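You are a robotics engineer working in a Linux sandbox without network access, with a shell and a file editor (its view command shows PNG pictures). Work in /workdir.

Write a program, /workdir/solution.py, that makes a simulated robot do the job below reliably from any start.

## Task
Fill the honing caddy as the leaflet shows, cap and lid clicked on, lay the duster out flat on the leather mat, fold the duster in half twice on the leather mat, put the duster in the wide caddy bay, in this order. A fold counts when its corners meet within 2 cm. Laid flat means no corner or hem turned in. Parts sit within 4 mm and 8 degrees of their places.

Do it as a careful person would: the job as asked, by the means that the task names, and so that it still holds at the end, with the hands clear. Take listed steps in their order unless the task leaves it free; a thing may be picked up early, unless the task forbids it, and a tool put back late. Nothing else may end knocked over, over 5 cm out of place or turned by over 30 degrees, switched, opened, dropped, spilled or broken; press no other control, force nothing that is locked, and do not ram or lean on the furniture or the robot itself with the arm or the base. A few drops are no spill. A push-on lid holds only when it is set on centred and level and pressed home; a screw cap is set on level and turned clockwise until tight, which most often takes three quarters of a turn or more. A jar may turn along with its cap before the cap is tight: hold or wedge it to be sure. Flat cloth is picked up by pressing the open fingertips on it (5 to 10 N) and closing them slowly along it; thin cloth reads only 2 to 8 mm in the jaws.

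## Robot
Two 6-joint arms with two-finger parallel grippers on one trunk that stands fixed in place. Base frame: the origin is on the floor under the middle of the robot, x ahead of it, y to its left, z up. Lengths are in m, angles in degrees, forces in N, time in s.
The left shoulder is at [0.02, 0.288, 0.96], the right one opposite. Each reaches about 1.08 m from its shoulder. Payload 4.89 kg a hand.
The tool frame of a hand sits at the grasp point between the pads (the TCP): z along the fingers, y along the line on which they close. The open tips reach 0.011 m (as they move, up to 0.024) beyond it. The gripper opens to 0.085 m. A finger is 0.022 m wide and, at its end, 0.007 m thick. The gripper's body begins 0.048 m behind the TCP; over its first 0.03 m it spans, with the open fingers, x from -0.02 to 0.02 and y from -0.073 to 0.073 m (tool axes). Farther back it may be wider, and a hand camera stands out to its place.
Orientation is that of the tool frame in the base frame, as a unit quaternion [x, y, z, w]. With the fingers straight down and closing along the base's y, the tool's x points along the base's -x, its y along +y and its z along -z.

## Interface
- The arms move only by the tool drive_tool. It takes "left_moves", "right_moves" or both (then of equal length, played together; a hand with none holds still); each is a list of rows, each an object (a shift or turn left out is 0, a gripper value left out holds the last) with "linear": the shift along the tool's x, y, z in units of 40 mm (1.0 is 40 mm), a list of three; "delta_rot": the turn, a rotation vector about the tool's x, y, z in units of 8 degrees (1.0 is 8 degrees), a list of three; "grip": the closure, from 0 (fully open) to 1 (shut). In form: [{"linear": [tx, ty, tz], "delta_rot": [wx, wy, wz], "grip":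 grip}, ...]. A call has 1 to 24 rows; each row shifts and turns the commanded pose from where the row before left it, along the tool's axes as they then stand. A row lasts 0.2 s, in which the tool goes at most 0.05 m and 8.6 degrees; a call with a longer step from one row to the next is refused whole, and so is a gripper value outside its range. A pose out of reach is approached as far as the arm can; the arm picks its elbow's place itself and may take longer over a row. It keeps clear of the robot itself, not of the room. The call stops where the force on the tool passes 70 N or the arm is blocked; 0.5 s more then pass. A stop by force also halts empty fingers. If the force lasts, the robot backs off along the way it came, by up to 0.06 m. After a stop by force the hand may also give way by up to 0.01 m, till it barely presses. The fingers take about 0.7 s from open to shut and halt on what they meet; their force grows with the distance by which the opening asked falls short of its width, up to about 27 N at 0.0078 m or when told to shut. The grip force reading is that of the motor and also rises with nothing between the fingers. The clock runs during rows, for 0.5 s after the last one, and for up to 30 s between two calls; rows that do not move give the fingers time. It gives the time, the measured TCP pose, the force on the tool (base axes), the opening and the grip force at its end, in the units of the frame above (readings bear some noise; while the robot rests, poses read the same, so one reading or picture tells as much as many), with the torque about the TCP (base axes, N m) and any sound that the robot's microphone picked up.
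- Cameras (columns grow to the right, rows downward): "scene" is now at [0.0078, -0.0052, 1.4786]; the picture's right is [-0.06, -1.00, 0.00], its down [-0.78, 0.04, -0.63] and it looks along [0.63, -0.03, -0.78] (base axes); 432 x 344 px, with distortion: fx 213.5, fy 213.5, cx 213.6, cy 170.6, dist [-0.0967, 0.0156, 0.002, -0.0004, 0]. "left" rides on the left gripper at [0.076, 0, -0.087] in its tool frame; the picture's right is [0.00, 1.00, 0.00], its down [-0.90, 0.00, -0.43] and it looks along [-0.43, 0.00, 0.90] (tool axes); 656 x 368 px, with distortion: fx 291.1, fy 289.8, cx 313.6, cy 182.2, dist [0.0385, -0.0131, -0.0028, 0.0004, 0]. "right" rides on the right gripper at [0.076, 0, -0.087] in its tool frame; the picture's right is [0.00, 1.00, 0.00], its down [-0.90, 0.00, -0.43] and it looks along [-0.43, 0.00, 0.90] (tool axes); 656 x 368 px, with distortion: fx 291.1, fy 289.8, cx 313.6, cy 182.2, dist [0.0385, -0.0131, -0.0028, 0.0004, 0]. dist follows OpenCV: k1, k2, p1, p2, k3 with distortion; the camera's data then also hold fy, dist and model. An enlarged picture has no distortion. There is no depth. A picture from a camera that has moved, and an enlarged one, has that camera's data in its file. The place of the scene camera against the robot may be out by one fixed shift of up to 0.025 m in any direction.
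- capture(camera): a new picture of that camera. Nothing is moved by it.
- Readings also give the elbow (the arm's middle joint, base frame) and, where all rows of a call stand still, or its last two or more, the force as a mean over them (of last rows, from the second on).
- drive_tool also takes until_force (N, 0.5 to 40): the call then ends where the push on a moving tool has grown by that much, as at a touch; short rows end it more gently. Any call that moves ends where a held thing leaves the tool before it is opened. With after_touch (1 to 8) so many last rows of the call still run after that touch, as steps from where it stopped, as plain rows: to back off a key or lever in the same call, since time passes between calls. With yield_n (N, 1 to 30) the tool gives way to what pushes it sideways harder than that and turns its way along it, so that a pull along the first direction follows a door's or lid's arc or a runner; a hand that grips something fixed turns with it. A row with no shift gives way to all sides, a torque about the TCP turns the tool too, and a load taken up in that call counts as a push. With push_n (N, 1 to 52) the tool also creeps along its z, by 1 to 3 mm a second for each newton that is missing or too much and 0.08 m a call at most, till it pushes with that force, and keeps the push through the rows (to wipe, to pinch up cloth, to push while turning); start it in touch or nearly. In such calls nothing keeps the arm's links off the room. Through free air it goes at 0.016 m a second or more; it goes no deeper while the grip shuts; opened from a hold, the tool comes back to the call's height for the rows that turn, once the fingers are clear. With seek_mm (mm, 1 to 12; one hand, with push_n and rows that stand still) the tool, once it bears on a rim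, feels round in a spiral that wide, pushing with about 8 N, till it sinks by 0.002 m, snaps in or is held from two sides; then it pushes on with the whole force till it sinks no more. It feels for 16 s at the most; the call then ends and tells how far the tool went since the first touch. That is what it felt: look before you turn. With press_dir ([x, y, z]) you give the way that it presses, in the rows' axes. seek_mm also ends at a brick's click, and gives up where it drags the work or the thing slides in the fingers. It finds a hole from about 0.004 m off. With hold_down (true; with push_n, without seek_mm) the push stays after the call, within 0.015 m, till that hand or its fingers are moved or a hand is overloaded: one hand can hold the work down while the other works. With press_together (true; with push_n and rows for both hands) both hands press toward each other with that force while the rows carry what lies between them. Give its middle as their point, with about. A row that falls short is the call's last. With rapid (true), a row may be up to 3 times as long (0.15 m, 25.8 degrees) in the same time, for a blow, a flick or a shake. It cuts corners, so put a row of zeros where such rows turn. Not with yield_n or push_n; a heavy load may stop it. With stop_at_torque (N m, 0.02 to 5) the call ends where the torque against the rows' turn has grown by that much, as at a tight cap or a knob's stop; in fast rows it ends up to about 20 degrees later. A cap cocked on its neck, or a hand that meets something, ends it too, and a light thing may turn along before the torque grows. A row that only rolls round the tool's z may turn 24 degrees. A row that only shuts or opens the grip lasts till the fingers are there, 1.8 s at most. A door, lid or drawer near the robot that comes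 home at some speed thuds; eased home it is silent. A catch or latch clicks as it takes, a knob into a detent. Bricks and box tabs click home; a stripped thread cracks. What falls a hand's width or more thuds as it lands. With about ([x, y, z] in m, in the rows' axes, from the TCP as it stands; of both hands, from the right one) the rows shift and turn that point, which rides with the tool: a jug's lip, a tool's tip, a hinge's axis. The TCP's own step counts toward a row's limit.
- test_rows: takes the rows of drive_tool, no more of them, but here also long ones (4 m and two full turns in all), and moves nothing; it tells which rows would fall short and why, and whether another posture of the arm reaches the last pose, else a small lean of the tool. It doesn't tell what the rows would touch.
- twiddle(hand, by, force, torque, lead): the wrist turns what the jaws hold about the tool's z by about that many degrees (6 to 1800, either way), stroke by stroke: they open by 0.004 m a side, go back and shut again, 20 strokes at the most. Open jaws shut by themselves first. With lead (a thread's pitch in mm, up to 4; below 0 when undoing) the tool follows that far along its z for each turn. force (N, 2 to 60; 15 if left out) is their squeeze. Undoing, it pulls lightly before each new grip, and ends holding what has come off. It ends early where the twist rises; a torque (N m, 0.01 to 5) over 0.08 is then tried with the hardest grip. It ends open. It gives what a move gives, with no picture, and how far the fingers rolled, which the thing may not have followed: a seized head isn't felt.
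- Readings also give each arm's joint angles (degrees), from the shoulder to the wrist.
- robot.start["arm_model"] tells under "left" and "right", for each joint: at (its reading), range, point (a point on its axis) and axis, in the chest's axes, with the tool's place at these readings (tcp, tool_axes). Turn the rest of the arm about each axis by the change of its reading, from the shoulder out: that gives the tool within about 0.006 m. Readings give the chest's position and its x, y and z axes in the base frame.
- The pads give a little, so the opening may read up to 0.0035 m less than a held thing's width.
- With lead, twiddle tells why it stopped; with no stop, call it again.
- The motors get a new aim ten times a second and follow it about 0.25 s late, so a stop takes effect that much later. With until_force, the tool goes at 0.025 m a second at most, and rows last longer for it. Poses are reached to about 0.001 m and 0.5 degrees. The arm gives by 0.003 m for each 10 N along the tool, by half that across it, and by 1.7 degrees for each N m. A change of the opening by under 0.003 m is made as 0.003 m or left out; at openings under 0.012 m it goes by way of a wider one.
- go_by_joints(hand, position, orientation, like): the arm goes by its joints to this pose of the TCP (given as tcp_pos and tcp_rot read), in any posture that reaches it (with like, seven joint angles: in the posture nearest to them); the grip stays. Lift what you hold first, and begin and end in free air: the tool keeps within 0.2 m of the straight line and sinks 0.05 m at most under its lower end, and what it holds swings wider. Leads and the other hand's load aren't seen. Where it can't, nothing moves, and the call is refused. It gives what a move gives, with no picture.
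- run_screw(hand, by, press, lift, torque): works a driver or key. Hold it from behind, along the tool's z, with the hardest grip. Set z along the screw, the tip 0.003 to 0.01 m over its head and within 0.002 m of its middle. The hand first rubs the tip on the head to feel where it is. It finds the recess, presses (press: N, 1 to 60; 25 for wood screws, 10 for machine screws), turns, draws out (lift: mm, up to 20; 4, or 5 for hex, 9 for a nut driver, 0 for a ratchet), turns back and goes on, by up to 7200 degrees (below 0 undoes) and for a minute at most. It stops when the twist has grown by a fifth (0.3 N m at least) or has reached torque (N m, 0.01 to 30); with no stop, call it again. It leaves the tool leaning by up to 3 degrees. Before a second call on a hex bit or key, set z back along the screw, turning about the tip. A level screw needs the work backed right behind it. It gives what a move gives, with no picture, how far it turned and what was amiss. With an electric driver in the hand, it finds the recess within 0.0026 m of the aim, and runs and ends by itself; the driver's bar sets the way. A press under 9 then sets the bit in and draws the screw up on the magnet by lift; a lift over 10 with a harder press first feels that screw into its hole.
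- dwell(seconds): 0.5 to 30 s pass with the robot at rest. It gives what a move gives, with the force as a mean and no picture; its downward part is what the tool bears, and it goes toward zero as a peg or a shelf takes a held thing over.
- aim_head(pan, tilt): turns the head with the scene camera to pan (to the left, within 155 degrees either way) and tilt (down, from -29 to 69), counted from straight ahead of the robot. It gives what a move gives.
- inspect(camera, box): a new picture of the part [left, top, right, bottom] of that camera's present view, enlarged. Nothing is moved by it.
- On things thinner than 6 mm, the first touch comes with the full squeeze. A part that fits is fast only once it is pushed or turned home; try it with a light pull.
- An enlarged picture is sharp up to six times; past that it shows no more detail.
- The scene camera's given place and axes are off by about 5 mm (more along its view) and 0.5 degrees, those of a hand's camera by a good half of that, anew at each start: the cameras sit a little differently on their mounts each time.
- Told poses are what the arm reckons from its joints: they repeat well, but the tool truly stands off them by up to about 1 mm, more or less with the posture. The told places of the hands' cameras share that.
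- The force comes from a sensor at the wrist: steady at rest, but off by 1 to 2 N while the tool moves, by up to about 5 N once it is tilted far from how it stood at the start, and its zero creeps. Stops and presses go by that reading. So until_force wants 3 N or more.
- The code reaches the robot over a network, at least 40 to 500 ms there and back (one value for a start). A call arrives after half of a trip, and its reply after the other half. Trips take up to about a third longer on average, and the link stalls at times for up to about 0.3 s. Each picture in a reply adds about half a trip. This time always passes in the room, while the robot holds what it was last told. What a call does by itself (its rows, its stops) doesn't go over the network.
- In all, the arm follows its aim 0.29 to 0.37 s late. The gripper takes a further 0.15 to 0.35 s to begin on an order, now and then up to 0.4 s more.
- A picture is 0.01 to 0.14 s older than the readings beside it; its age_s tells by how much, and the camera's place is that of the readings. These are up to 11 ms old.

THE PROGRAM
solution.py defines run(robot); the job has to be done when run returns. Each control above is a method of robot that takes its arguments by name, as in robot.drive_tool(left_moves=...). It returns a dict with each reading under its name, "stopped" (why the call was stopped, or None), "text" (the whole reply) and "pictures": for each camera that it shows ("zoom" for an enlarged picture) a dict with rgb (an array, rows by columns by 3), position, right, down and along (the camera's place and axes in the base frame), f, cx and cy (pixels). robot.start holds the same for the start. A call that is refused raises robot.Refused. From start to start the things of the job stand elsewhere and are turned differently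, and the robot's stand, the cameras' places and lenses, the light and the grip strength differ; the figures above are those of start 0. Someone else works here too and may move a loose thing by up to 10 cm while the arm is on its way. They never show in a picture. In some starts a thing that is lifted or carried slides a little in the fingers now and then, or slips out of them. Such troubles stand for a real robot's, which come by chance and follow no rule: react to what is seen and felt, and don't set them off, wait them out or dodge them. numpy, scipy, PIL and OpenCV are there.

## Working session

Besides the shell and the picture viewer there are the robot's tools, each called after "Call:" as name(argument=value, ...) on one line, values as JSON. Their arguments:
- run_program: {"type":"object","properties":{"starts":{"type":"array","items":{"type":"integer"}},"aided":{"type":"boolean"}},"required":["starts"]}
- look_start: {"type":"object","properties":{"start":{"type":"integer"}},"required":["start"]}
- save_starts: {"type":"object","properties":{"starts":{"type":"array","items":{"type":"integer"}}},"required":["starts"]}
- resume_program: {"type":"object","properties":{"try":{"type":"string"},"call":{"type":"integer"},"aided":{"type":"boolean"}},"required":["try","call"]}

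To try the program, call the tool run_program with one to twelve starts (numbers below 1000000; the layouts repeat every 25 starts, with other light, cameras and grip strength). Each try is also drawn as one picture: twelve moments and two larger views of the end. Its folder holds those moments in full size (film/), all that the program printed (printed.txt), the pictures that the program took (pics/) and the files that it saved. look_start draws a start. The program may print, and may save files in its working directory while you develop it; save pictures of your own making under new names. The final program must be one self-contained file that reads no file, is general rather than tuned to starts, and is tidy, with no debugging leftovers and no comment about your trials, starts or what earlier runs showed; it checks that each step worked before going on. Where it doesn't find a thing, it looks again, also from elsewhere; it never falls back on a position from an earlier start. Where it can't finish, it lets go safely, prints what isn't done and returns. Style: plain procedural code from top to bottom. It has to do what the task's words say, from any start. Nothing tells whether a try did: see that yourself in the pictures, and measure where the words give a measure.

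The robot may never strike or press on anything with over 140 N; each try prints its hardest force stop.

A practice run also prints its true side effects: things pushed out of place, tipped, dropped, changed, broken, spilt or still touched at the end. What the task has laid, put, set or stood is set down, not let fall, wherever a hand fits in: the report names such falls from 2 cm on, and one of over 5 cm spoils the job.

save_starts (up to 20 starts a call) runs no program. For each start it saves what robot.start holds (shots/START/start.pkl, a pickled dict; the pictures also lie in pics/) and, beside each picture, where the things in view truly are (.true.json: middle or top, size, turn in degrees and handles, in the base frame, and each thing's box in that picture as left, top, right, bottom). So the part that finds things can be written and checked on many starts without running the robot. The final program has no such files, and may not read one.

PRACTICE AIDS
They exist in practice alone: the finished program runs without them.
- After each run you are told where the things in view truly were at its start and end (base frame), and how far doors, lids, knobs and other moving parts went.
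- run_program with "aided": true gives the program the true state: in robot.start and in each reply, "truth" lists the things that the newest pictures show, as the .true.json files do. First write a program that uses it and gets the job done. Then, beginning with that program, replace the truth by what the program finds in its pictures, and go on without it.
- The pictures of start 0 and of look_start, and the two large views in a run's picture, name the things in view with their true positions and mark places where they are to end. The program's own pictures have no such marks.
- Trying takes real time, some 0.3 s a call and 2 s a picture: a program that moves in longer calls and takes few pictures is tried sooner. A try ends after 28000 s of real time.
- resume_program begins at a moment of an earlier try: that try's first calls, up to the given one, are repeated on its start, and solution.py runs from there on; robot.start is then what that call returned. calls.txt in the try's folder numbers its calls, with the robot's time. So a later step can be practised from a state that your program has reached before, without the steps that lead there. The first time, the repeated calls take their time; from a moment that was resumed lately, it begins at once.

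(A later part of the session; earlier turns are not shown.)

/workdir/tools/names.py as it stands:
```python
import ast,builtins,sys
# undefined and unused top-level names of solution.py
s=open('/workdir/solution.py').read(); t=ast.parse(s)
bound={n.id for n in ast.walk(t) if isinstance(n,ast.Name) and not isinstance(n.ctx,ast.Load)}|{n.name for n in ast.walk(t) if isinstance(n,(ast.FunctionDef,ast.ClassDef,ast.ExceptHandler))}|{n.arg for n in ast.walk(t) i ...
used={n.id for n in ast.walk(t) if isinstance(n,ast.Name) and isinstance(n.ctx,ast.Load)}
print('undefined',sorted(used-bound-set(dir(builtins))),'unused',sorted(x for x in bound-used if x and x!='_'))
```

View /workdir/pics/m1.png

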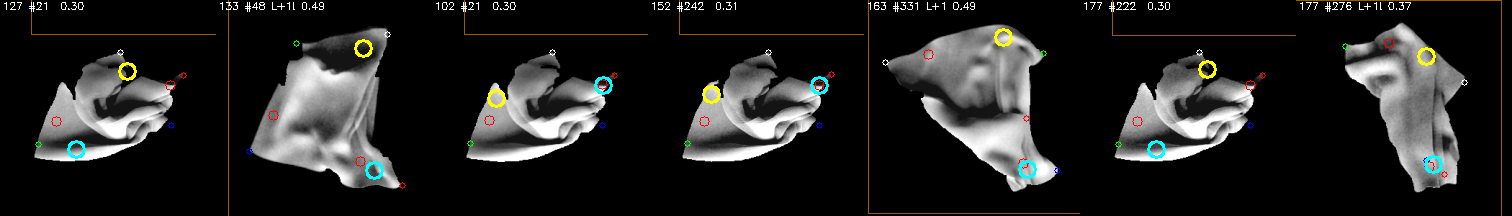

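```bash
cd /workdir && wc -l src/*.py && cat src/k_cloth.py
```

```text
   181 src/a_kin.py
   141 src/b_move.py
    74 src/c_cam.py
    60 src/d_colour.py
   108 src/e_things.py
   252 src/f_see.py
   122 src/g_survey.py
   148 src/h_plan.py
   288 src/i_parts.py
   185 src/j_cloth_see.py
   475 src/k_cloth.py
    19 src/z_run.py
  2053 total


# ---------------------------------------------------------------- handling the duster

ALONG, BACK = np.eye(3)[:2]
HANDS = {"right": 1, "left": -1}
PINCH_OPENING, PINCH_INSET, CREASE_OPENING, ROLL_OPENING, ROLL_DEPTH = 0.072, 0.013, 0.042, 0.046, 0.016
THINNEST = 0.0014
TIME_ALLOWED = 4500
STILL = {"linear": [0, 0, 0]}
FOLD_STOPS = [(0.02, 0.13, 0.1), (0.13, 0.128, 0.4), (0.11, 0.11, 0.4), (0.055, 0.09, 0.6), (-0.052, 0.012, 1.2)]
TOW_HEIGHTS = [(0, 0.022), (0.04, 0.045), (0.11, 0.066), (0.2, 0.066), (0.25, 0.045)]
HANG_HEIGHTS = [(0, 0.022), (0.04, 0.045), (0.08, 0.08), (0.13, 0.11), (0.17, 0.115)]
DRAW_ROOM = (0.25, 0.165, 0.18, 0.205)


def on_top(point, height=0.0):
    """The point at this height above the mat or the bare bench, whichever is there."""
    return flat(point, height + MAT_THICK * (np.abs(point[:2]).max() < MAT_HALF))


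def is_level(start, end, spare):
    """Whether a strip of this half width lies all on the mat or all on the bare bench."""
    strip = np.vstack([np.linspace(start, end, 6) + side * spare * leftward(unit(end - start)) for side in (-1, 1)])
    return np.ptp([on_top(point)[2] for point in strip]) == 0 and within(np.eye(4), BENCH_TOP, strip).all()


def hand_at(job, place, camera_side, pointing=0.0):
    """The tool pose with the shut fingertips at this place, and the fingers pointing down and so much aside."""
    return job["bench"] @ pose(place, tool_axes(pointing - UP, camera_side)) @ pose(-tip_reach(0) * UP)


def hand_on(job, place, camera_side, lean=0.0):
    """The tool pose with the fingertips bearing on this place, and the wrist leaning to the camera's side."""
    T = hand_at(job, on_top(place), camera_side, -lean * camera_side)
    return T @ pose([-0.011 * np.sign(lean), 0, 0])


def hand_under(job, place, way, lean, opening, roll=0.0):
    """The tool pose with the tip of the lower finger at this place, and the fingers leaning to point this way."""
    axes = tool_axes(lean * way - UP, -leftward(way)) @ turn(UP, roll)
    return job["bench"] @ pose(place, axes) @ pose([0, -opening / 2, -tip_reach(opening)])


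def to_shoulder(job, hand, place):
    return unit(flat(apply(inverse(job["bench"]), ARM_BASE * [1, HANDS[hand], 1]) - place))


def fingertips(job, T):
    return apply(inverse(job["bench"]) @ T, tip_reach(0) * UP)


def abreast(job, stops, spacing, across=-BACK, aside=0.0):
    """Paths of both hands side by side, through stops: how far ahead of the mat's middle, how high, how leaning."""
    splay, ahead = np.clip(6 * (0.2 - spacing), 0, 0.6), leftward(across)
    splays = {"left": splay * across[0] / 2, "right": splay * (1 - across[0] / 2)}
    return {hand: [hand_at(job, flat(far * ahead + (side * spacing / 2 - aside) * across, height + 0.01 * splays[hand]),
                           side * across, lean * ahead - side * splays[hand] * np.hypot(1, lean) * across) for far, height, lean in stops]
            for hand, side in HANDS.items()}


def is_clear(job, paths, opening):
    """Whether the arms can go through these poses together, clear of the room and of each other."""
    solids, last = obstacles(job, ["mat", "duster"]), {}
    legs = len(next(iter(paths.values()))) - 1
    for at in np.linspace(0, legs, 4 * legs + 1):
        balls = []
        for hand, path in paths.items():
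            joints = solve_arm(hand, blend(path[int(at)], path[min(int(at) + 1, legs)], at % 1), 5)
            if joints is None or np.abs(joints - last.get(hand, joints)).max() > 90:
                return False
            last[hand] = joints
            balls.append(arm_balls(hand, joints, opening if at == 0 else 0.0))
        if distance_to(solids, np.vstack(balls) * [1, 1, 1, 1.1] + [0, 0, 0.006, 0]) < 0.003:
            return False
        if len(balls) == 2 and distance_between(*balls) < 0:
            return False
    return True


def wrench(job, hand):
    return np.array([force(job, hand), job["now"][hand + "_ft_torque"]]) @ tcp(job, hand)[:3, :3]


def touch_down(job, poses, opening):
    """Sets the fingertips on the cloth; gives what each wrist read just before, or None if it couldn't get there."""
    poses = {hand: poses[hand] @ pose((tip_reach(0) - tip_reach(opening)) * UP) for hand in HANDS if hand in poses}
    if not get_to(job, {hand: shifted(T, 0.07 * UP) for hand, T in poses.items()}, opening):
        return None
    drive(job, {hand: [shifted(T, 0.015 * UP)] for hand, T in poses.items()}, step=0.02, rest=2)
    free = {hand: wrench(job, hand) for hand in poses}
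    for hand, T in poses.items():
        drive(job, {hand: [shifted(T, -0.003 * UP)]}, step=0.004, until_force=5)
    return free


def has_cloth(job, hands, thickest=0.012):
    """Whether the shut jaws of each hand hold cloth; if not, they all let go."""
    held = [gap(job, hand) for hand in hands]
    if min(held) < THINNEST or max(held) > thickest:
        unpinch(job, hands, max(held) + 0.03)
        return False
    return True


def pinch(job, poses, opening=PINCH_OPENING):
    """Presses both open fingertips evenly on the cloth and gathers it; tells whether each hand holds some."""
    free = touch_down(job, poses, opening)
    if free is None:
        return False
    uneven = dict.fromkeys(poses, 0.0)
    for _ in range(5):
        rows = {hand + "_moves": [{"delta_rot": [-0.12 * share, 0, 0]}, STILL, STILL, STILL] for hand, share in uneven.items()}
        note(job, job["robot"].drive_tool(**rows, push_n=8))
        for hand in poses:
            push, torque = wrench(job, hand) - free[hand]
            uneven[hand] = float(np.clip((torque[0] + tip_reach(opening) * push[1]) / min(push[2], -4) / (opening / 2 + 0.004), -1, 1))
        if max(map(abs, uneven.values())) < 0.3:
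            break
    for _ in range(4):
        count = int(max(gap(job, hand) for hand in poses) / 0.008) + 2
        rows = {hand + "_moves": [{"grip": closure(width * (width > 0.013))} for width in np.linspace(gap(job, hand), 0, count)[1:]]
                + [STILL] * 2 for hand in poses}
        if not note(job, job["robot"].drive_tool(**rows, push_n=8))["stopped"]:
            break
    rise(job, poses, 0.008, step=0.004, rest=1)
    return has_cloth(job, poses)


def roll_up(job, hand, place, inward):
    """Draws the top ply lightly back from a folded edge and rolls all plies up into the jaws; tells whether they hold it."""
    if not touch_down(job, {hand: hand_on(job, place - 0.005 * inward, leftward(inward))}, ROLL_OPENING):
        return False
    step = {"linear": (0.1 * job["bench"][:3, :3] @ inward @ tcp(job, hand)[:3, :3]).tolist()}
    note(job, job["robot"].drive_tool(**{hand + "_moves": [step] * 6}))
    rows = [dict(step, grip=closure(ROLL_OPENING - 0.008 * k)) for k in range(1, 5)]
    note(job, job["robot"].drive_tool(**{hand + "_moves": [STILL] + rows + [STILL]}, push_n=6))
    rise(job, [hand], 0.005)
    grip(job, hand, 0)
    return has_cloth(job, [hand])


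def unpinch(job, hands, opening=0.03):
    """Opens leaning fingers upward and upright ones to both sides, and draws them off the cloth."""
    poses = {hand: tcp(job, hand) for hand in hands}
    poses = {hand: T @ pose([0, opening / 2 * np.clip(3 * T[2, 1], -1, 1), 0]) for hand, T in poses.items()}
    drive(job, {hand: [T] for hand, T in poses.items()}, step=opening / 4, openings=dict.fromkeys(hands, opening), rest=2)
    away = {hand: -0.09 * T[2, 1] * flat(T[:3, 1]) for hand, T in poses.items()}
    drive(job, {hand: [shifted(T, away[hand] + 0.015 * UP), shifted(T, away[hand] + 0.06 * UP)] for hand, T in poses.items()}, step=0.015)


def trail(job, paths, step=0.02):
    """Trails the held cloth along these paths; if the hands are stopped on the way, they set it down there."""
    stopped = drive(job, paths, step=step, rest=1)
    if stopped:
        rise(job, paths, 0.02 - min(fingertips(job, tcp(job, hand))[2] for hand in paths), step=0.005, until_force=6)
        unpinch(job, paths)
    return not stopped


def smooth_out(job, way):
    """Undoes both pinches: the front fingertips press on the cloth's last strip and draw it this way as they open."""
    widths, rows = np.minimum(np.arange(0.014, 0.122, 0.005), 0.084), {}
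    for first in (STILL, {"grip": closure(widths[0])}):
        note(job, job["robot"].drive_tool(left_moves=[first], right_moves=[first]))
        for hand in HANDS:
            rise(job, [hand], -0.016, step=0.003, until_force=4)
    for hand in HANDS:
        axes = job["bench"][:3, :3].T @ tcp(job, hand)[:3, :3]
        front = np.column_stack([0 * widths, np.sign(way @ axes[:, 1]) * widths / 2, tip_reach(widths)])
        rows[hand + "_moves"] = [STILL] * 2 + [{"linear": ((0.005 * way @ axes - shift) / 0.04).tolist(), "grip": closure(width)}
                                               for shift, width in zip(np.diff(front, axis=0), widths[1:])] + [STILL]
    note(job, job["robot"].drive_tool(**rows, push_n=6))
    rise(job, HANDS, 0.06, step=0.015)


def corner_holds(job, hand, corner, side):
    """Ways to pinch the cloth near a corner, best on this one of its two hems."""
    tip, inward, hem = corner["tip"], corner["inward"], corner["hems"][side]
    holds = [(cost + 1.5 * (corner["runs"][side] < 0.06), tip + 0.06 * hem + (1 - 2 * side) * inset * leftward(hem), hem, inset, 0.15)
             for cost, inset in ((0, PINCH_INSET), (0.4, 0.028), (1.0, 0.043))] + [(1, tip + 0.043 * inward, inward, 0.03, 0.19)]
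    if corner["angle"] < 62:
        holds = [(1, tip + 0.022 * inward, leftward(inward), 0.015, 0.22), (3, tip + 0.043 * inward, inward, 0.03, 0.19)]
    holds = [{"cost": cost + 2 * abs(lean), "pose": hand_on(job, place, way * leftward(line), lean), "inset": inset, "drop": drop}
             for cost, place, line, inset, drop in holds if is_level(place - 0.043 * line, place + 0.043 * line, 0.012)
             for way in (1, -1) for lean in (0, 0.25, -0.25, 0.5, -0.5)]
    return [hold for hold in holds if is_clear(job, {hand: [hold["pose"]]}, PINCH_OPENING)]


def plan_lay(job, cloth, mistrust):
    """How both hands take the duster up by two neighbouring corners, and which way they trail it, the same face up."""
    corners, options = cloth_corners(cloth), []
    holds = {(k, hand, side): corner_holds(job, hand, corner, side) for k, corner in enumerate(corners) for hand in HANDS for side in (0, 1)}
    doubts = [corner["doubt"] + mistrust(corner["tip"]) for corner in corners]
    for (i, first), (k, second) in itertools.permutations(enumerate(corners), 2):
        span, side = second["tip"] - first["tip"], np.roll(cloth["rim"], -first["at"], 0)[:second["at"] - first["at"]]
        overhang = cv2.contourArea(np.float32(1000 * side[:, :2])) / cloth["area"].sum()
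        doubt = (doubts[i] + doubts[k] + 230 * max(0, norm(span) - SIDE - 0.005) + 12 * abs(len(side) / 1000 - SIDE)
                 + 50 * np.max((side - first["tip"]) @ leftward(unit(span))) + 20 * max(0, overhang - 0.22))
        for hands in itertools.permutations(HANDS):
            for A, B in itertools.product(holds[i, hands[0], 0], holds[k, hands[1], 1]):
                twist = 2 + (A["pose"][:3, 0] - B["pose"][:3, 0]) @ job["bench"][:3, :3] @ unit(span)
                options.append((1.5 * doubt + A["cost"] + B["cost"] + 1.5 * twist, dict(zip(hands, (A, B))), -HANDS[hands[0]]))
    for _, pair, toward in sorted(options, key=lambda option: option[0])[:1500]:
        spacing = norm(fingertips(job, pair["left"]["pose"]) - fingertips(job, pair["right"]["pose"])) - 0.01
        drop = max(hold["drop"] for hold in pair.values())
        tops = abreast(job, [(0, drop + 0.04, 0.9)], spacing)
        paths = {hand: [hold["pose"], shifted(hold["pose"], 0.03 * UP), shifted(blend(hold["pose"], tops[hand][0], 0.3), 0.06 * UP), tops[hand][0]]
                 for hand, hold in pair.items()}
        if spacing > 0.075 and is_clear(job, paths, PINCH_OPENING):
            return {"paths": paths, "toward": toward, "drop": drop, "aside": (pair["right"]["inset"] - pair["left"]["inset"]) / 2}
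    return None


def lay(job, plan):
    """Takes the duster up, stretches it, trails it out on the mat and turns its last strip outward."""
    toward, drop = plan["toward"], plan["drop"]
    if not pinch(job, {hand: path[0] for hand, path in plan["paths"].items()}):
        return False
    job["cloth near"] = MAT_CORNERS
    top = (0, drop + 0.04, 0.9)
    if not trail(job, {hand: path[2:] for hand, path in plan["paths"].items()}, 0.03):
        return False
    drive(job, abreast(job, [top], SIDE - 0.01), step=0.0025, until_force=3)
    spacing = norm(fingertips(job, tcp(job, "right")) - fingertips(job, tcp(job, "left"))) - 0.005
    stops = [top] + [(-0.135 * toward, drop + height, 0.75 - 0.25 * toward) for height in (0.02, -0.01)]
    stops += [(far * toward + (drop - 0.15) * (toward - 1) / 2, height, lean * (0.44 * toward + 0.06))
              for far, height, lean in ((-0.005, 0.045, 0.6), (0.038, 0.038, 1), (0.022, 0.013, 1), (0.025, 0.013, -0.24))]
    if not trail(job, abreast(job, stops, spacing, aside=plan["aside"] - 0.015), 0.025):
        return False
    smooth_out(job, toward * ALONG)
    return True


def draws(job, hems):
    """Ways to draw the duster by a straight hem, so that what is slack or tucked under behind it comes out.

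    Each is its gain, the hem's number, two points of the hem and where they are to go."""
    for k, hem in enumerate(hems):
        way, along, repeats = heading(90 * k - 90), heading(90 * k), job["pulls"].count(k)
        lack = max(hems[k - 2]["fault"], *(SIDE - hems[k - flank]["length"] for flank in (1, 3)))
        here, aside = hem["ends"].mean(0) @ way, hem["ends"].mean(0) @ along
        wish = 0.14 if lack < 0.009 or here + 2 * lack < 0.145 else min(here + 2 * lack + 0.025, DRAW_ROOM[k])
        shares = np.array([[-1], [1]]) * (0.3 if repeats == 1 and lack < 0.015 else 0.5)
        for far in (wish, min(wish, 0.157)):
            gain = min(lack - 0.005, (far - here) / 2) + 0.3 * (SIDE / 2 - here) - max(0, hem["fault"] - 0.007) - 0.002 * max(0, hem["skew"] - 2)
            if gain > 0.003 and far > np.max(hem["ends"] @ way) and hem["fault"] < 0.014 and hem["length"] > 0.19 and repeats < 3:
                middle = far * way + (aside - np.clip(aside, (here - far) / 10, (far - here) / 10)) * along
                yield (gain / (1 + repeats), k, hem["ends"].mean(0) + shares * np.diff(hem["ends"], axis=0),
                       middle + shares * min(SIDE + 0.002, norm(hem["ends"][1] - hem["ends"][0]) + 0.015) * along)


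def stretches(hems):
    """Ways to pull two corners apart that lie too near to each other, in the same form as the draws."""
    for i, k in itertools.combinations(range(4), 2):
        ends = np.array([hems[i]["ends"][0], hems[k]["ends"][0]])
        lack = (np.sqrt(2) * SIDE + (0.5 - i) * SHEAR if k - i == 2 else SIDE - 0.003) - norm(ends[1] - ends[0])
        yield lack, STRETCH, ends, ends + np.outer((-1, 1), (lack / 2 + 0.004) * unit(ends[1] - ends[0]))


def plan_pull(job, cloth):
    """The most useful stretch or draw that the arms can make: its number, and the paths of both hands."""
    hems, middle = hems_of(cloth), cloth["rim"].mean(0)
    is_open = on_mat(cloth) and max(hem["fault"] for hem in hems) < 0.0135 and misfit(cloth, SIDE) < 0.022
    options = stretches(hems) if is_open and job["pulls"][-2:] != [STRETCH] * 2 else draws(job, hems)
    for (_, number, ends, goals), lean, swing in itertools.product(sorted(options, key=lambda option: -option[0]), (0.15, 0.45, 0.8, 1.2), (0, -30)):
        paths = {}
        for hand, k in zip(HANDS, np.argsort(ends @ (BACK - ALONG / 2))):
            heel, camera_side = 0.008 * unit(flat(goals[k] - ends[k])), turn(UP, swing) @ to_shoulder(job, hand, ends[k])
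            places = np.linspace(ends[k], goals[k], int(norm(goals[k] - ends[k]) / 0.008) + 3) + 0.019 * unit(middle - ends[k])
            paths[hand] = [shifted(hand_on(job, place - heel, camera_side, lean), job["bench"][:3, :3] @ heel) for place in places]
        if is_clear(job, {hand: [path[0], path[-1]] for hand, path in paths.items()}, 0.0):
            return number, paths
    return None


def pull(job, paths):
    """Presses the shut fingertips on the cloth and draws it along."""
    if touch_down(job, {hand: path[0] for hand, path in paths.items()}, 0.0):
        sunk = {hand: (tcp(job, hand)[2, 3] - path[0][2, 3] - 0.0005) * UP for hand, path in paths.items()}
        drive(job, {hand: [shifted(T, sunk[hand]) for T in path[1:]] for hand, path in paths.items()}, step=0.012, push_n=6, rest=1)
        rise(job, paths, 0.06, step=0.02)


def stroke(job, start, way, stops):
    """Touches the cloth with one hand and skims this way through stops: how far, how high; tells whether that was in reach."""
    shifts = [job["bench"][:3, :3] @ flat(far * way, height) for far, height in stops]
    for lean, hand in itertools.product((0.15, 0.45, 0.8), HANDS):
        T = shifted(hand_on(job, start, to_shoulder(job, hand, start), lean), (start[2] - MAT_THICK) * 0.6 * UP)
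        if is_clear(job, {hand: [T, shifted(T, shifts[-1])]}, 0.0) and touch_down(job, {hand: T}, 0.0):
            drive(job, {hand: [shifted(tcp(job, hand), shift) for shift in shifts]}, step=0.005, rest=1)
            rise(job, [hand], 0.06, step=0.02)
            return True
    return False


def turn_out(job, cloth, drawn):
    """Skims outward over a corner that is still turned in after trailing behind this hem; tells whether there was one."""
    hems = hems_of(cloth)
    hem = max(hems[drawn - 2], hems[drawn - 1], key=lambda hem: norm(hem["corners"][0] - hem["ends"][0]))
    tip, lack = hem["corners"][0], norm(hem["corners"][0] - hem["ends"][0])
    outward, far = unit(tip - cloth["rim"].mean(0)), 0.02 + 1.4 * lack
    stops = [(0, 0.002), (0.008, 0.002), (0.008 + lack, 0.005), (far, 0.001), (far + 0.01, 0.001)]
    return share_shown(cloth) > 0.97 and 0.0115 < lack < 0.03 and stroke(job, tip - far * outward, outward, stops)


def shake_out(job, cloth):
    """Lifts the duster with one hand, as near to its loose end as that gets, so that it falls open, and trails it onto the mat."""
    depth, chance = ndimage.distance_transform_edt(cloth["area"]), job["chance"]
    places = cloth["origin"] + flat(np.argwhere(depth > min(30, 0.6 * depth.max()))[:, ::-1]) / 1000
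    places = places[np.argsort(places @ -heading(chance.normal(35, 5 + 8 * len(job["lays"]))))]
    away = -to_shoulder(job, "right", places.mean(0))
    for share, height in itertools.product(np.linspace(0, 0.99, 60) ** 4, (0, BAY[2], SHAPES["caddy"]["height"])):
        place, camera_side = places[int(share * len(places))], heading(chance.uniform(0, 360))
        path = [shifted(hand_on(job, place, camera_side, -0.3 * round(0.7 * camera_side @ away)), height * UP)]
        path += [hand_at(job, stop, camera_side, 0.6 * away) for stop in (flat(place, 0.34), (0.13, 0, 0.34), (0.13, 0, 0.28), (-0.14, 0, 0.025))]
        if is_clear(job, {"right": path}, CREASE_OPENING):
            if pinch(job, {"right": path[0]}, CREASE_OPENING) and trail(job, {"right": path[1:]}, 0.03):
                unpinch(job, ["right"])
                job["cloth near"] = MAT_CORNERS
            return


def flatten(job, cloth):
    """One step toward a flat duster: a pull if it lies nearly open, or else a new lay; a tight heap is shaken out first."""
    pulls, lays = job["pulls"], job["lays"]
    if len(pulls) > 1 and pulls[-1] in range(4) and STROKE not in pulls[-4:] and turn_out(job, cloth, pulls[-1]):
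        pulls.append(STROKE)
        return
    plan = len(pulls) < np.interp(share_shown(cloth), (0.7, 0.9, 0.97), (0, 3, 12)) and plan_pull(job, cloth)
    if plan:
        pulls.append(plan[0])
        pull(job, plan[1])
        job["cloth near"] = np.vstack([cloth["rim"], *(fingertips(job, path[-1]) for path in plan[1].values())])
        return
    toward = lays[-1] if lays and lays[-1] != SHAKEN else 0
    front = np.max(toward * cloth["rim"][:, 0])
    if lays[-2:] != [0, 0] and (share_shown(cloth) > 0.29 or lays[-1:] == [SHAKEN]):
        plan = plan_lay(job, cloth, lambda tip: (toward * tip[0] > front - 0.07) + job["chance"].uniform(0, min(len(lays) / 5, 1.5)))
    if not plan:
        shake_out(job, cloth)
    job.update({"pulls": [], "lays": lays + [plan["toward"] * lay(job, plan) if plan else SHAKEN]})


def fold_once(job, cloth):
    """Pinches up the middle line at both side hems and lays the two halves down on one another."""
    right, left = (on_edge(cloth, hem["corners"].mean(0), hem["outward"]) for hem in hems_of(cloth)[::2])
    across, spacing = unit(right - left), norm(right - left) - 2 * PINCH_INSET
    poses = {hand: hand_on(job, (left + right + side * spacing * across) / 2, side * across) for hand, side in HANDS.items()}
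    paths = {hand: [shifted(poses[hand], 0.08 * UP)] + path for hand, path in abreast(job, FOLD_STOPS, spacing - 0.002).items()}
    if pinch(job, poses, CREASE_OPENING) and trail(job, paths, 0.015):
        unpinch(job, HANDS)


def carry_over(job, fold, inward, ahead, spacing):
    """Paths on which both hands turn the near end of the halved duster over, about this point on its folded edge."""
    paths = {"left": [], "right": []}
    for angle, slack, right_lean, left_lean in ((25, 0.002, 0.8, 1.6), (45, 0.004, 0.4, 2.2), (70, 0.006, 0.3, 2.5), (90, 0.006, 0.3, 2.5),
                                                (110, 0.006, 0.3, 2.2), (135, 0.005, 0.3, 2), (155, 0.003, 0.3, 1.6), (173, 0, 0.3, 1.2)):
        spoke, short = turn(-inward, angle) @ -ahead, np.interp(angle, (110, 155), (0, 0.009))
        hub = fold + 0.004 * angle / 180 * inward
        paths["left"].append(hand_under(job, hub + (0.101 - slack) * spoke + ROLL_DEPTH * inward, inward, left_lean, 0, 180 - angle))
        place = hub + (0.09 - slack - short) * spoke + spacing * inward - 0.008 * unit(right_lean * ahead - UP)
        paths["right"].append(hand_under(job, place, ahead, right_lean, 0.003))
    return paths


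def fold_again(job, cloth):
    """The left hand lifts the near end by its fold, the right one slides in under it to the hems, and both turn it over."""
    hems = hems_of(cloth)[1]
    inward, ahead = hems["outward"], leftward(hems["outward"])
    corner = on_edge(cloth, hems["corners"][0] - 0.118 * inward + 0.022 * ahead, inward)
    corner = flat(corner - 0.022 * ahead, MAT_THICK)
    spacing = max(0.09, (hems["corners"][0] - corner) @ inward - 0.023)
    frame = pose(corner, np.column_stack([inward, ahead, UP]))

    def left(*place, lean=1.2):
        return hand_under(job, apply(frame, place), inward, lean, 0, 180)

    def right(*place, opening=0.04, roll=0):
        return hand_under(job, apply(frame, place), ahead, 1.2, opening, roll)

    if not (get_to(job, {"right": right(0.06, -0.08, 0.04)}, 0.04) and roll_up(job, "left", corner + 0.02 * ahead, inward)
            and trail(job, {"left": [left(0.018, 0.02, 0.012, lean=0.8), left(0.026, 0.026, 0.045)]}, 0.01)):
        return
    drive(job, {"right": [right(0.038, far, 0.013, roll=35) for far in (-0.02, 0.022)]}, step=0.012, rest=1)
    if not trail(job, {"right": [right(0.07, 0.024, 0.009, roll=10), right(spacing, 0.024, 0.008)],
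                       "left": [left(0.022, 0.024, 0.035), left(ROLL_DEPTH, 0.02, 0.012)]}, 0.008):
        return
    drive(job, {"right": [right(spacing, 0.024, 0.009, opening=0.003)]}, step=0.006, openings={"right": 0}, rest=3)
    paths = carry_over(job, corner + (hems["length"] / 2 - 0.001) * ahead, inward, ahead, spacing)
    if has_cloth(job, HANDS) and trail(job, paths, 0.012):
        T, way = tcp(job, "right"), job["bench"][:3, :3] @ ahead
        drive(job, {"right": [shifted(T, 0.022 * way + 0.002 * UP)]}, step=0.006, openings={"right": 0.045}, rest=1)
        drive(job, {"right": [shifted(T, 0.05 * way + height * UP) for height in (0.004, 0.04)]}, step=0.008, rest=1)
        unpinch(job, ["left"])
        job["open side"] = ahead


def even_up(job, cloth):
    """Draws the top ply of the folded duster out to the other corners if it falls short; tells whether it did so."""
    lack, hem = short_ply(job, cloth)
    outward, along = hem["outward"], leftward(hem["outward"])
    start, far = hem["corners"][0] - (lack + 0.015) * outward + 0.018 * along, 0.75 * lack - 0.003
    return lack > 0.0125 and misfit(cloth, QUARTER) < 0.04 and stroke(job, start, unit(outward + 0.5 * along), [(far, 0)])


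def towed(held, inward, end, back):
    """Where the fingertips go, and which way the folded duster trails, when it is towed along the bench and over the bay's wall."""
    bend = held + inward * ((end - held) @ leftward(back)) / (inward @ leftward(back))
    stops, tail = [], held + 0.075 * inward
    for share in np.linspace(0.04, 1, 13):
        place = flat((1 - share) ** 2 * held + 2 * share * (1 - share) * bend + share ** 2 * end)
        way = unit(flat(tail - place))
        tail = place + 0.075 * way
        stops.append((flat(place, np.interp((place - end) @ back, *zip(*TOW_HEIGHTS))), way))
    return stops


def carried(held, inward, end, back):
    """The same when it is carried over all that stands in the way, and drawn over the bay's wall at last."""
    stops = [(flat(held + 0.02 * inward, height), inward) for height in (0.08, 0.242)]
    return stops + [(flat(end + far * back, height), back) for far, height in [(0.04, 0.242), (0.12, 0.17)] + HANG_HEIGHTS[::-1]]


def plan_stow(job, held, inward):
    """The right hand's path that trails the folded duster into the bay, or None."""
    caddy = inverse(job["bench"]) @ job["things"]["caddy"]
    bay, backs = apply(caddy, BAY), [caddy[:3, :3] @ heading(angle) for angle in range(0, 360, 90)]
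    ways = [(towed, backs[2])] * int(backs[2] @ ALONG < -0.9) + [(carried, back) for back in sorted(backs, key=lambda back: -back @ inward)]
    for (way_there, back), lean, aside in itertools.product(ways, (0.6, 0.45, 0.3, 0.8, 0.15, 0), (0.004, 0.013, -0.02)):
        end = bay - 0.04 * back + aside * leftward(back)
        stops = way_there(held, inward, end, back)
        path = [hand_at(job, place, leftward(way), lean * way) for place, way in stops]
        away = shifted(path[-1], job["bench"][:3, :3] @ flat(-0.045 * lean * back, 0.02))
        if is_clear(job, {"right": path}, 0.0) and is_clear(job, {"right": [away]}, 0.03):
            return path
    return None


def stow(job, cloth):
    """Takes the folded duster by its last fold, near the hems so that its corners keep together, and lays it in the wide bay."""
    find_caddy(job, survey(job, [apply(inverse(job["bench"]), job["things"]["caddy"][:3, 3])[0]]))
    fold = hems_of(cloth)[0]
    inward = -fold["outward"]
    place = on_edge(cloth, fold["corners"][1] + 0.056 * leftward(inward), inward)
    path = plan_stow(job, place + ROLL_DEPTH * inward, inward)
    if path and roll_up(job, "right", place, inward) and trail(job, {"right": path}, 0.015):
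        unpinch(job, ["right"])
        job["cloth near"] = apply(inverse(job["bench"]) @ job["things"]["caddy"], box_corners(BAY, BAY_HALF))
        job["open side"] = fingertips(job, path[-2]) - fingertips(job, path[-1])


# What the duster is to become, step by step: the move that leads there, the check of it, and the height of its outline then.
STAGES = [("laid flat", flatten, is_flat, 0.003), ("folded once", fold_once, is_halved, 0.005),
          ("folded twice", fold_again, is_quartered, 0.008), ("put in the bay", stow, is_stowed, 0.013)]


def tend_duster(job):
    """Takes the duster through its stages, looking after each move and starting anew after a mishap; gives how many it passed."""
    done = evened = 0
    while job["now"]["time"] < TIME_ALLOWED:
        cloth = see_cloth(job, STAGES[done][3])
        if cloth is None:
            break
        if done >= 2 and evened < done and even_up(job, cloth):
            evened += 1
            continue
        done, evened = next((stage + 1 for stage in (done, max(done - 1, 0)) if STAGES[stage][2](job, cloth)), 0), 0
        if done == len(STAGES):
            break
        if done:
            job.update({"pulls": [], "lays": []})
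        STAGES[done][1](job, cloth)
    return done
```

```bash
cd /workdir && cat src/z_run.py tools/build.sh && cat dev/full.py
```

```text
# ---------------------------------------------------------------- the job

def new_job(robot):
    return {"robot": robot, "now": robot.start, "things": {}, "seated": [], "heap": [], "paint": {}, "heard": [],
            "pulls": [], "lays": [], "open side": BACK, "chance": np.random.default_rng(0),
            "mount error": {camera: np.eye(4) for camera in ("left", "right", "scene")}}


def run(robot):
    job = new_job(robot)
    if not get_to_know(job):
        print("Not done: anything, as the caddy and the mat weren't found.")
        return
    done = tend_duster(job) if fill_caddy(job) else 0
    rest_hands(job, 2 * [*HANDS])
    undone = [name + " in its place" for name in SEATS if name not in job["seated"]] + ["duster " + stage[0] for stage in STAGES[done:]]
    print("Not done: " + ", ".join(undone) + "." if undone else "Done.")
#!/bin/bash
# build.sh [dev files...] ; no args = clean
cd /workdir; cat src/*.py "$@" > solution.py; python -c "
import ast;exec(compile(open('solution.py').read(),'s','exec'),{})"; python tools/names.py

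_fill = fill_caddy
def fill_caddy(job):
    r = _CADDY and _fill(job); log('CADDY', r, 'real', round(time.time() - _t0)); return True
_CAP = 2200; _CADDY = True
_flatten = STAGES[0][1]
def flatten(job, cloth):
    global TIME_ALLOWED
    if time.time() - _t0 > _CAP: TIME_ALLOWED = 0; return log('CAP')
    _flatten(job, cloth)
STAGES[0] = (STAGES[0][0], flatten, *STAGES[0][2:])
_note = note
def note(job, reply):
    _note(job, reply)
    if sys._getframe(1).f_code.co_name == 'roll_up': jaws(job, sys._getframe(1).f_locals['hand']); state(job, 'roll')
    return reply
_trail = trail
def trail(job, paths, step=.02):
    by = sys._getframe(1).f_code.co_name
    if by != 'stow': return _trail(job, paths, step)
    for tag, part in (('held', slice(0, 7)), ('near', slice(7, None))):
        jaws(job, 'right'); look(job, 'scene', box_corners(tcp(job, 'right')[:3, 3] + [-.03, .03, -.03], (.1, .1, 0))); state(job, tag)
        if not _trail(job, {'right': paths['right'][part]}, step): return False
    return True
after('plan_stow', lambda p, *a: log('VAR lean', p and (len(p), round(float(np.tan(np.arccos(-p[-1][2, 2]))), 2))))
traced('stroke'); after('short_ply', lambda r, *a: log('LAG', round(1000 * r[0])))
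```

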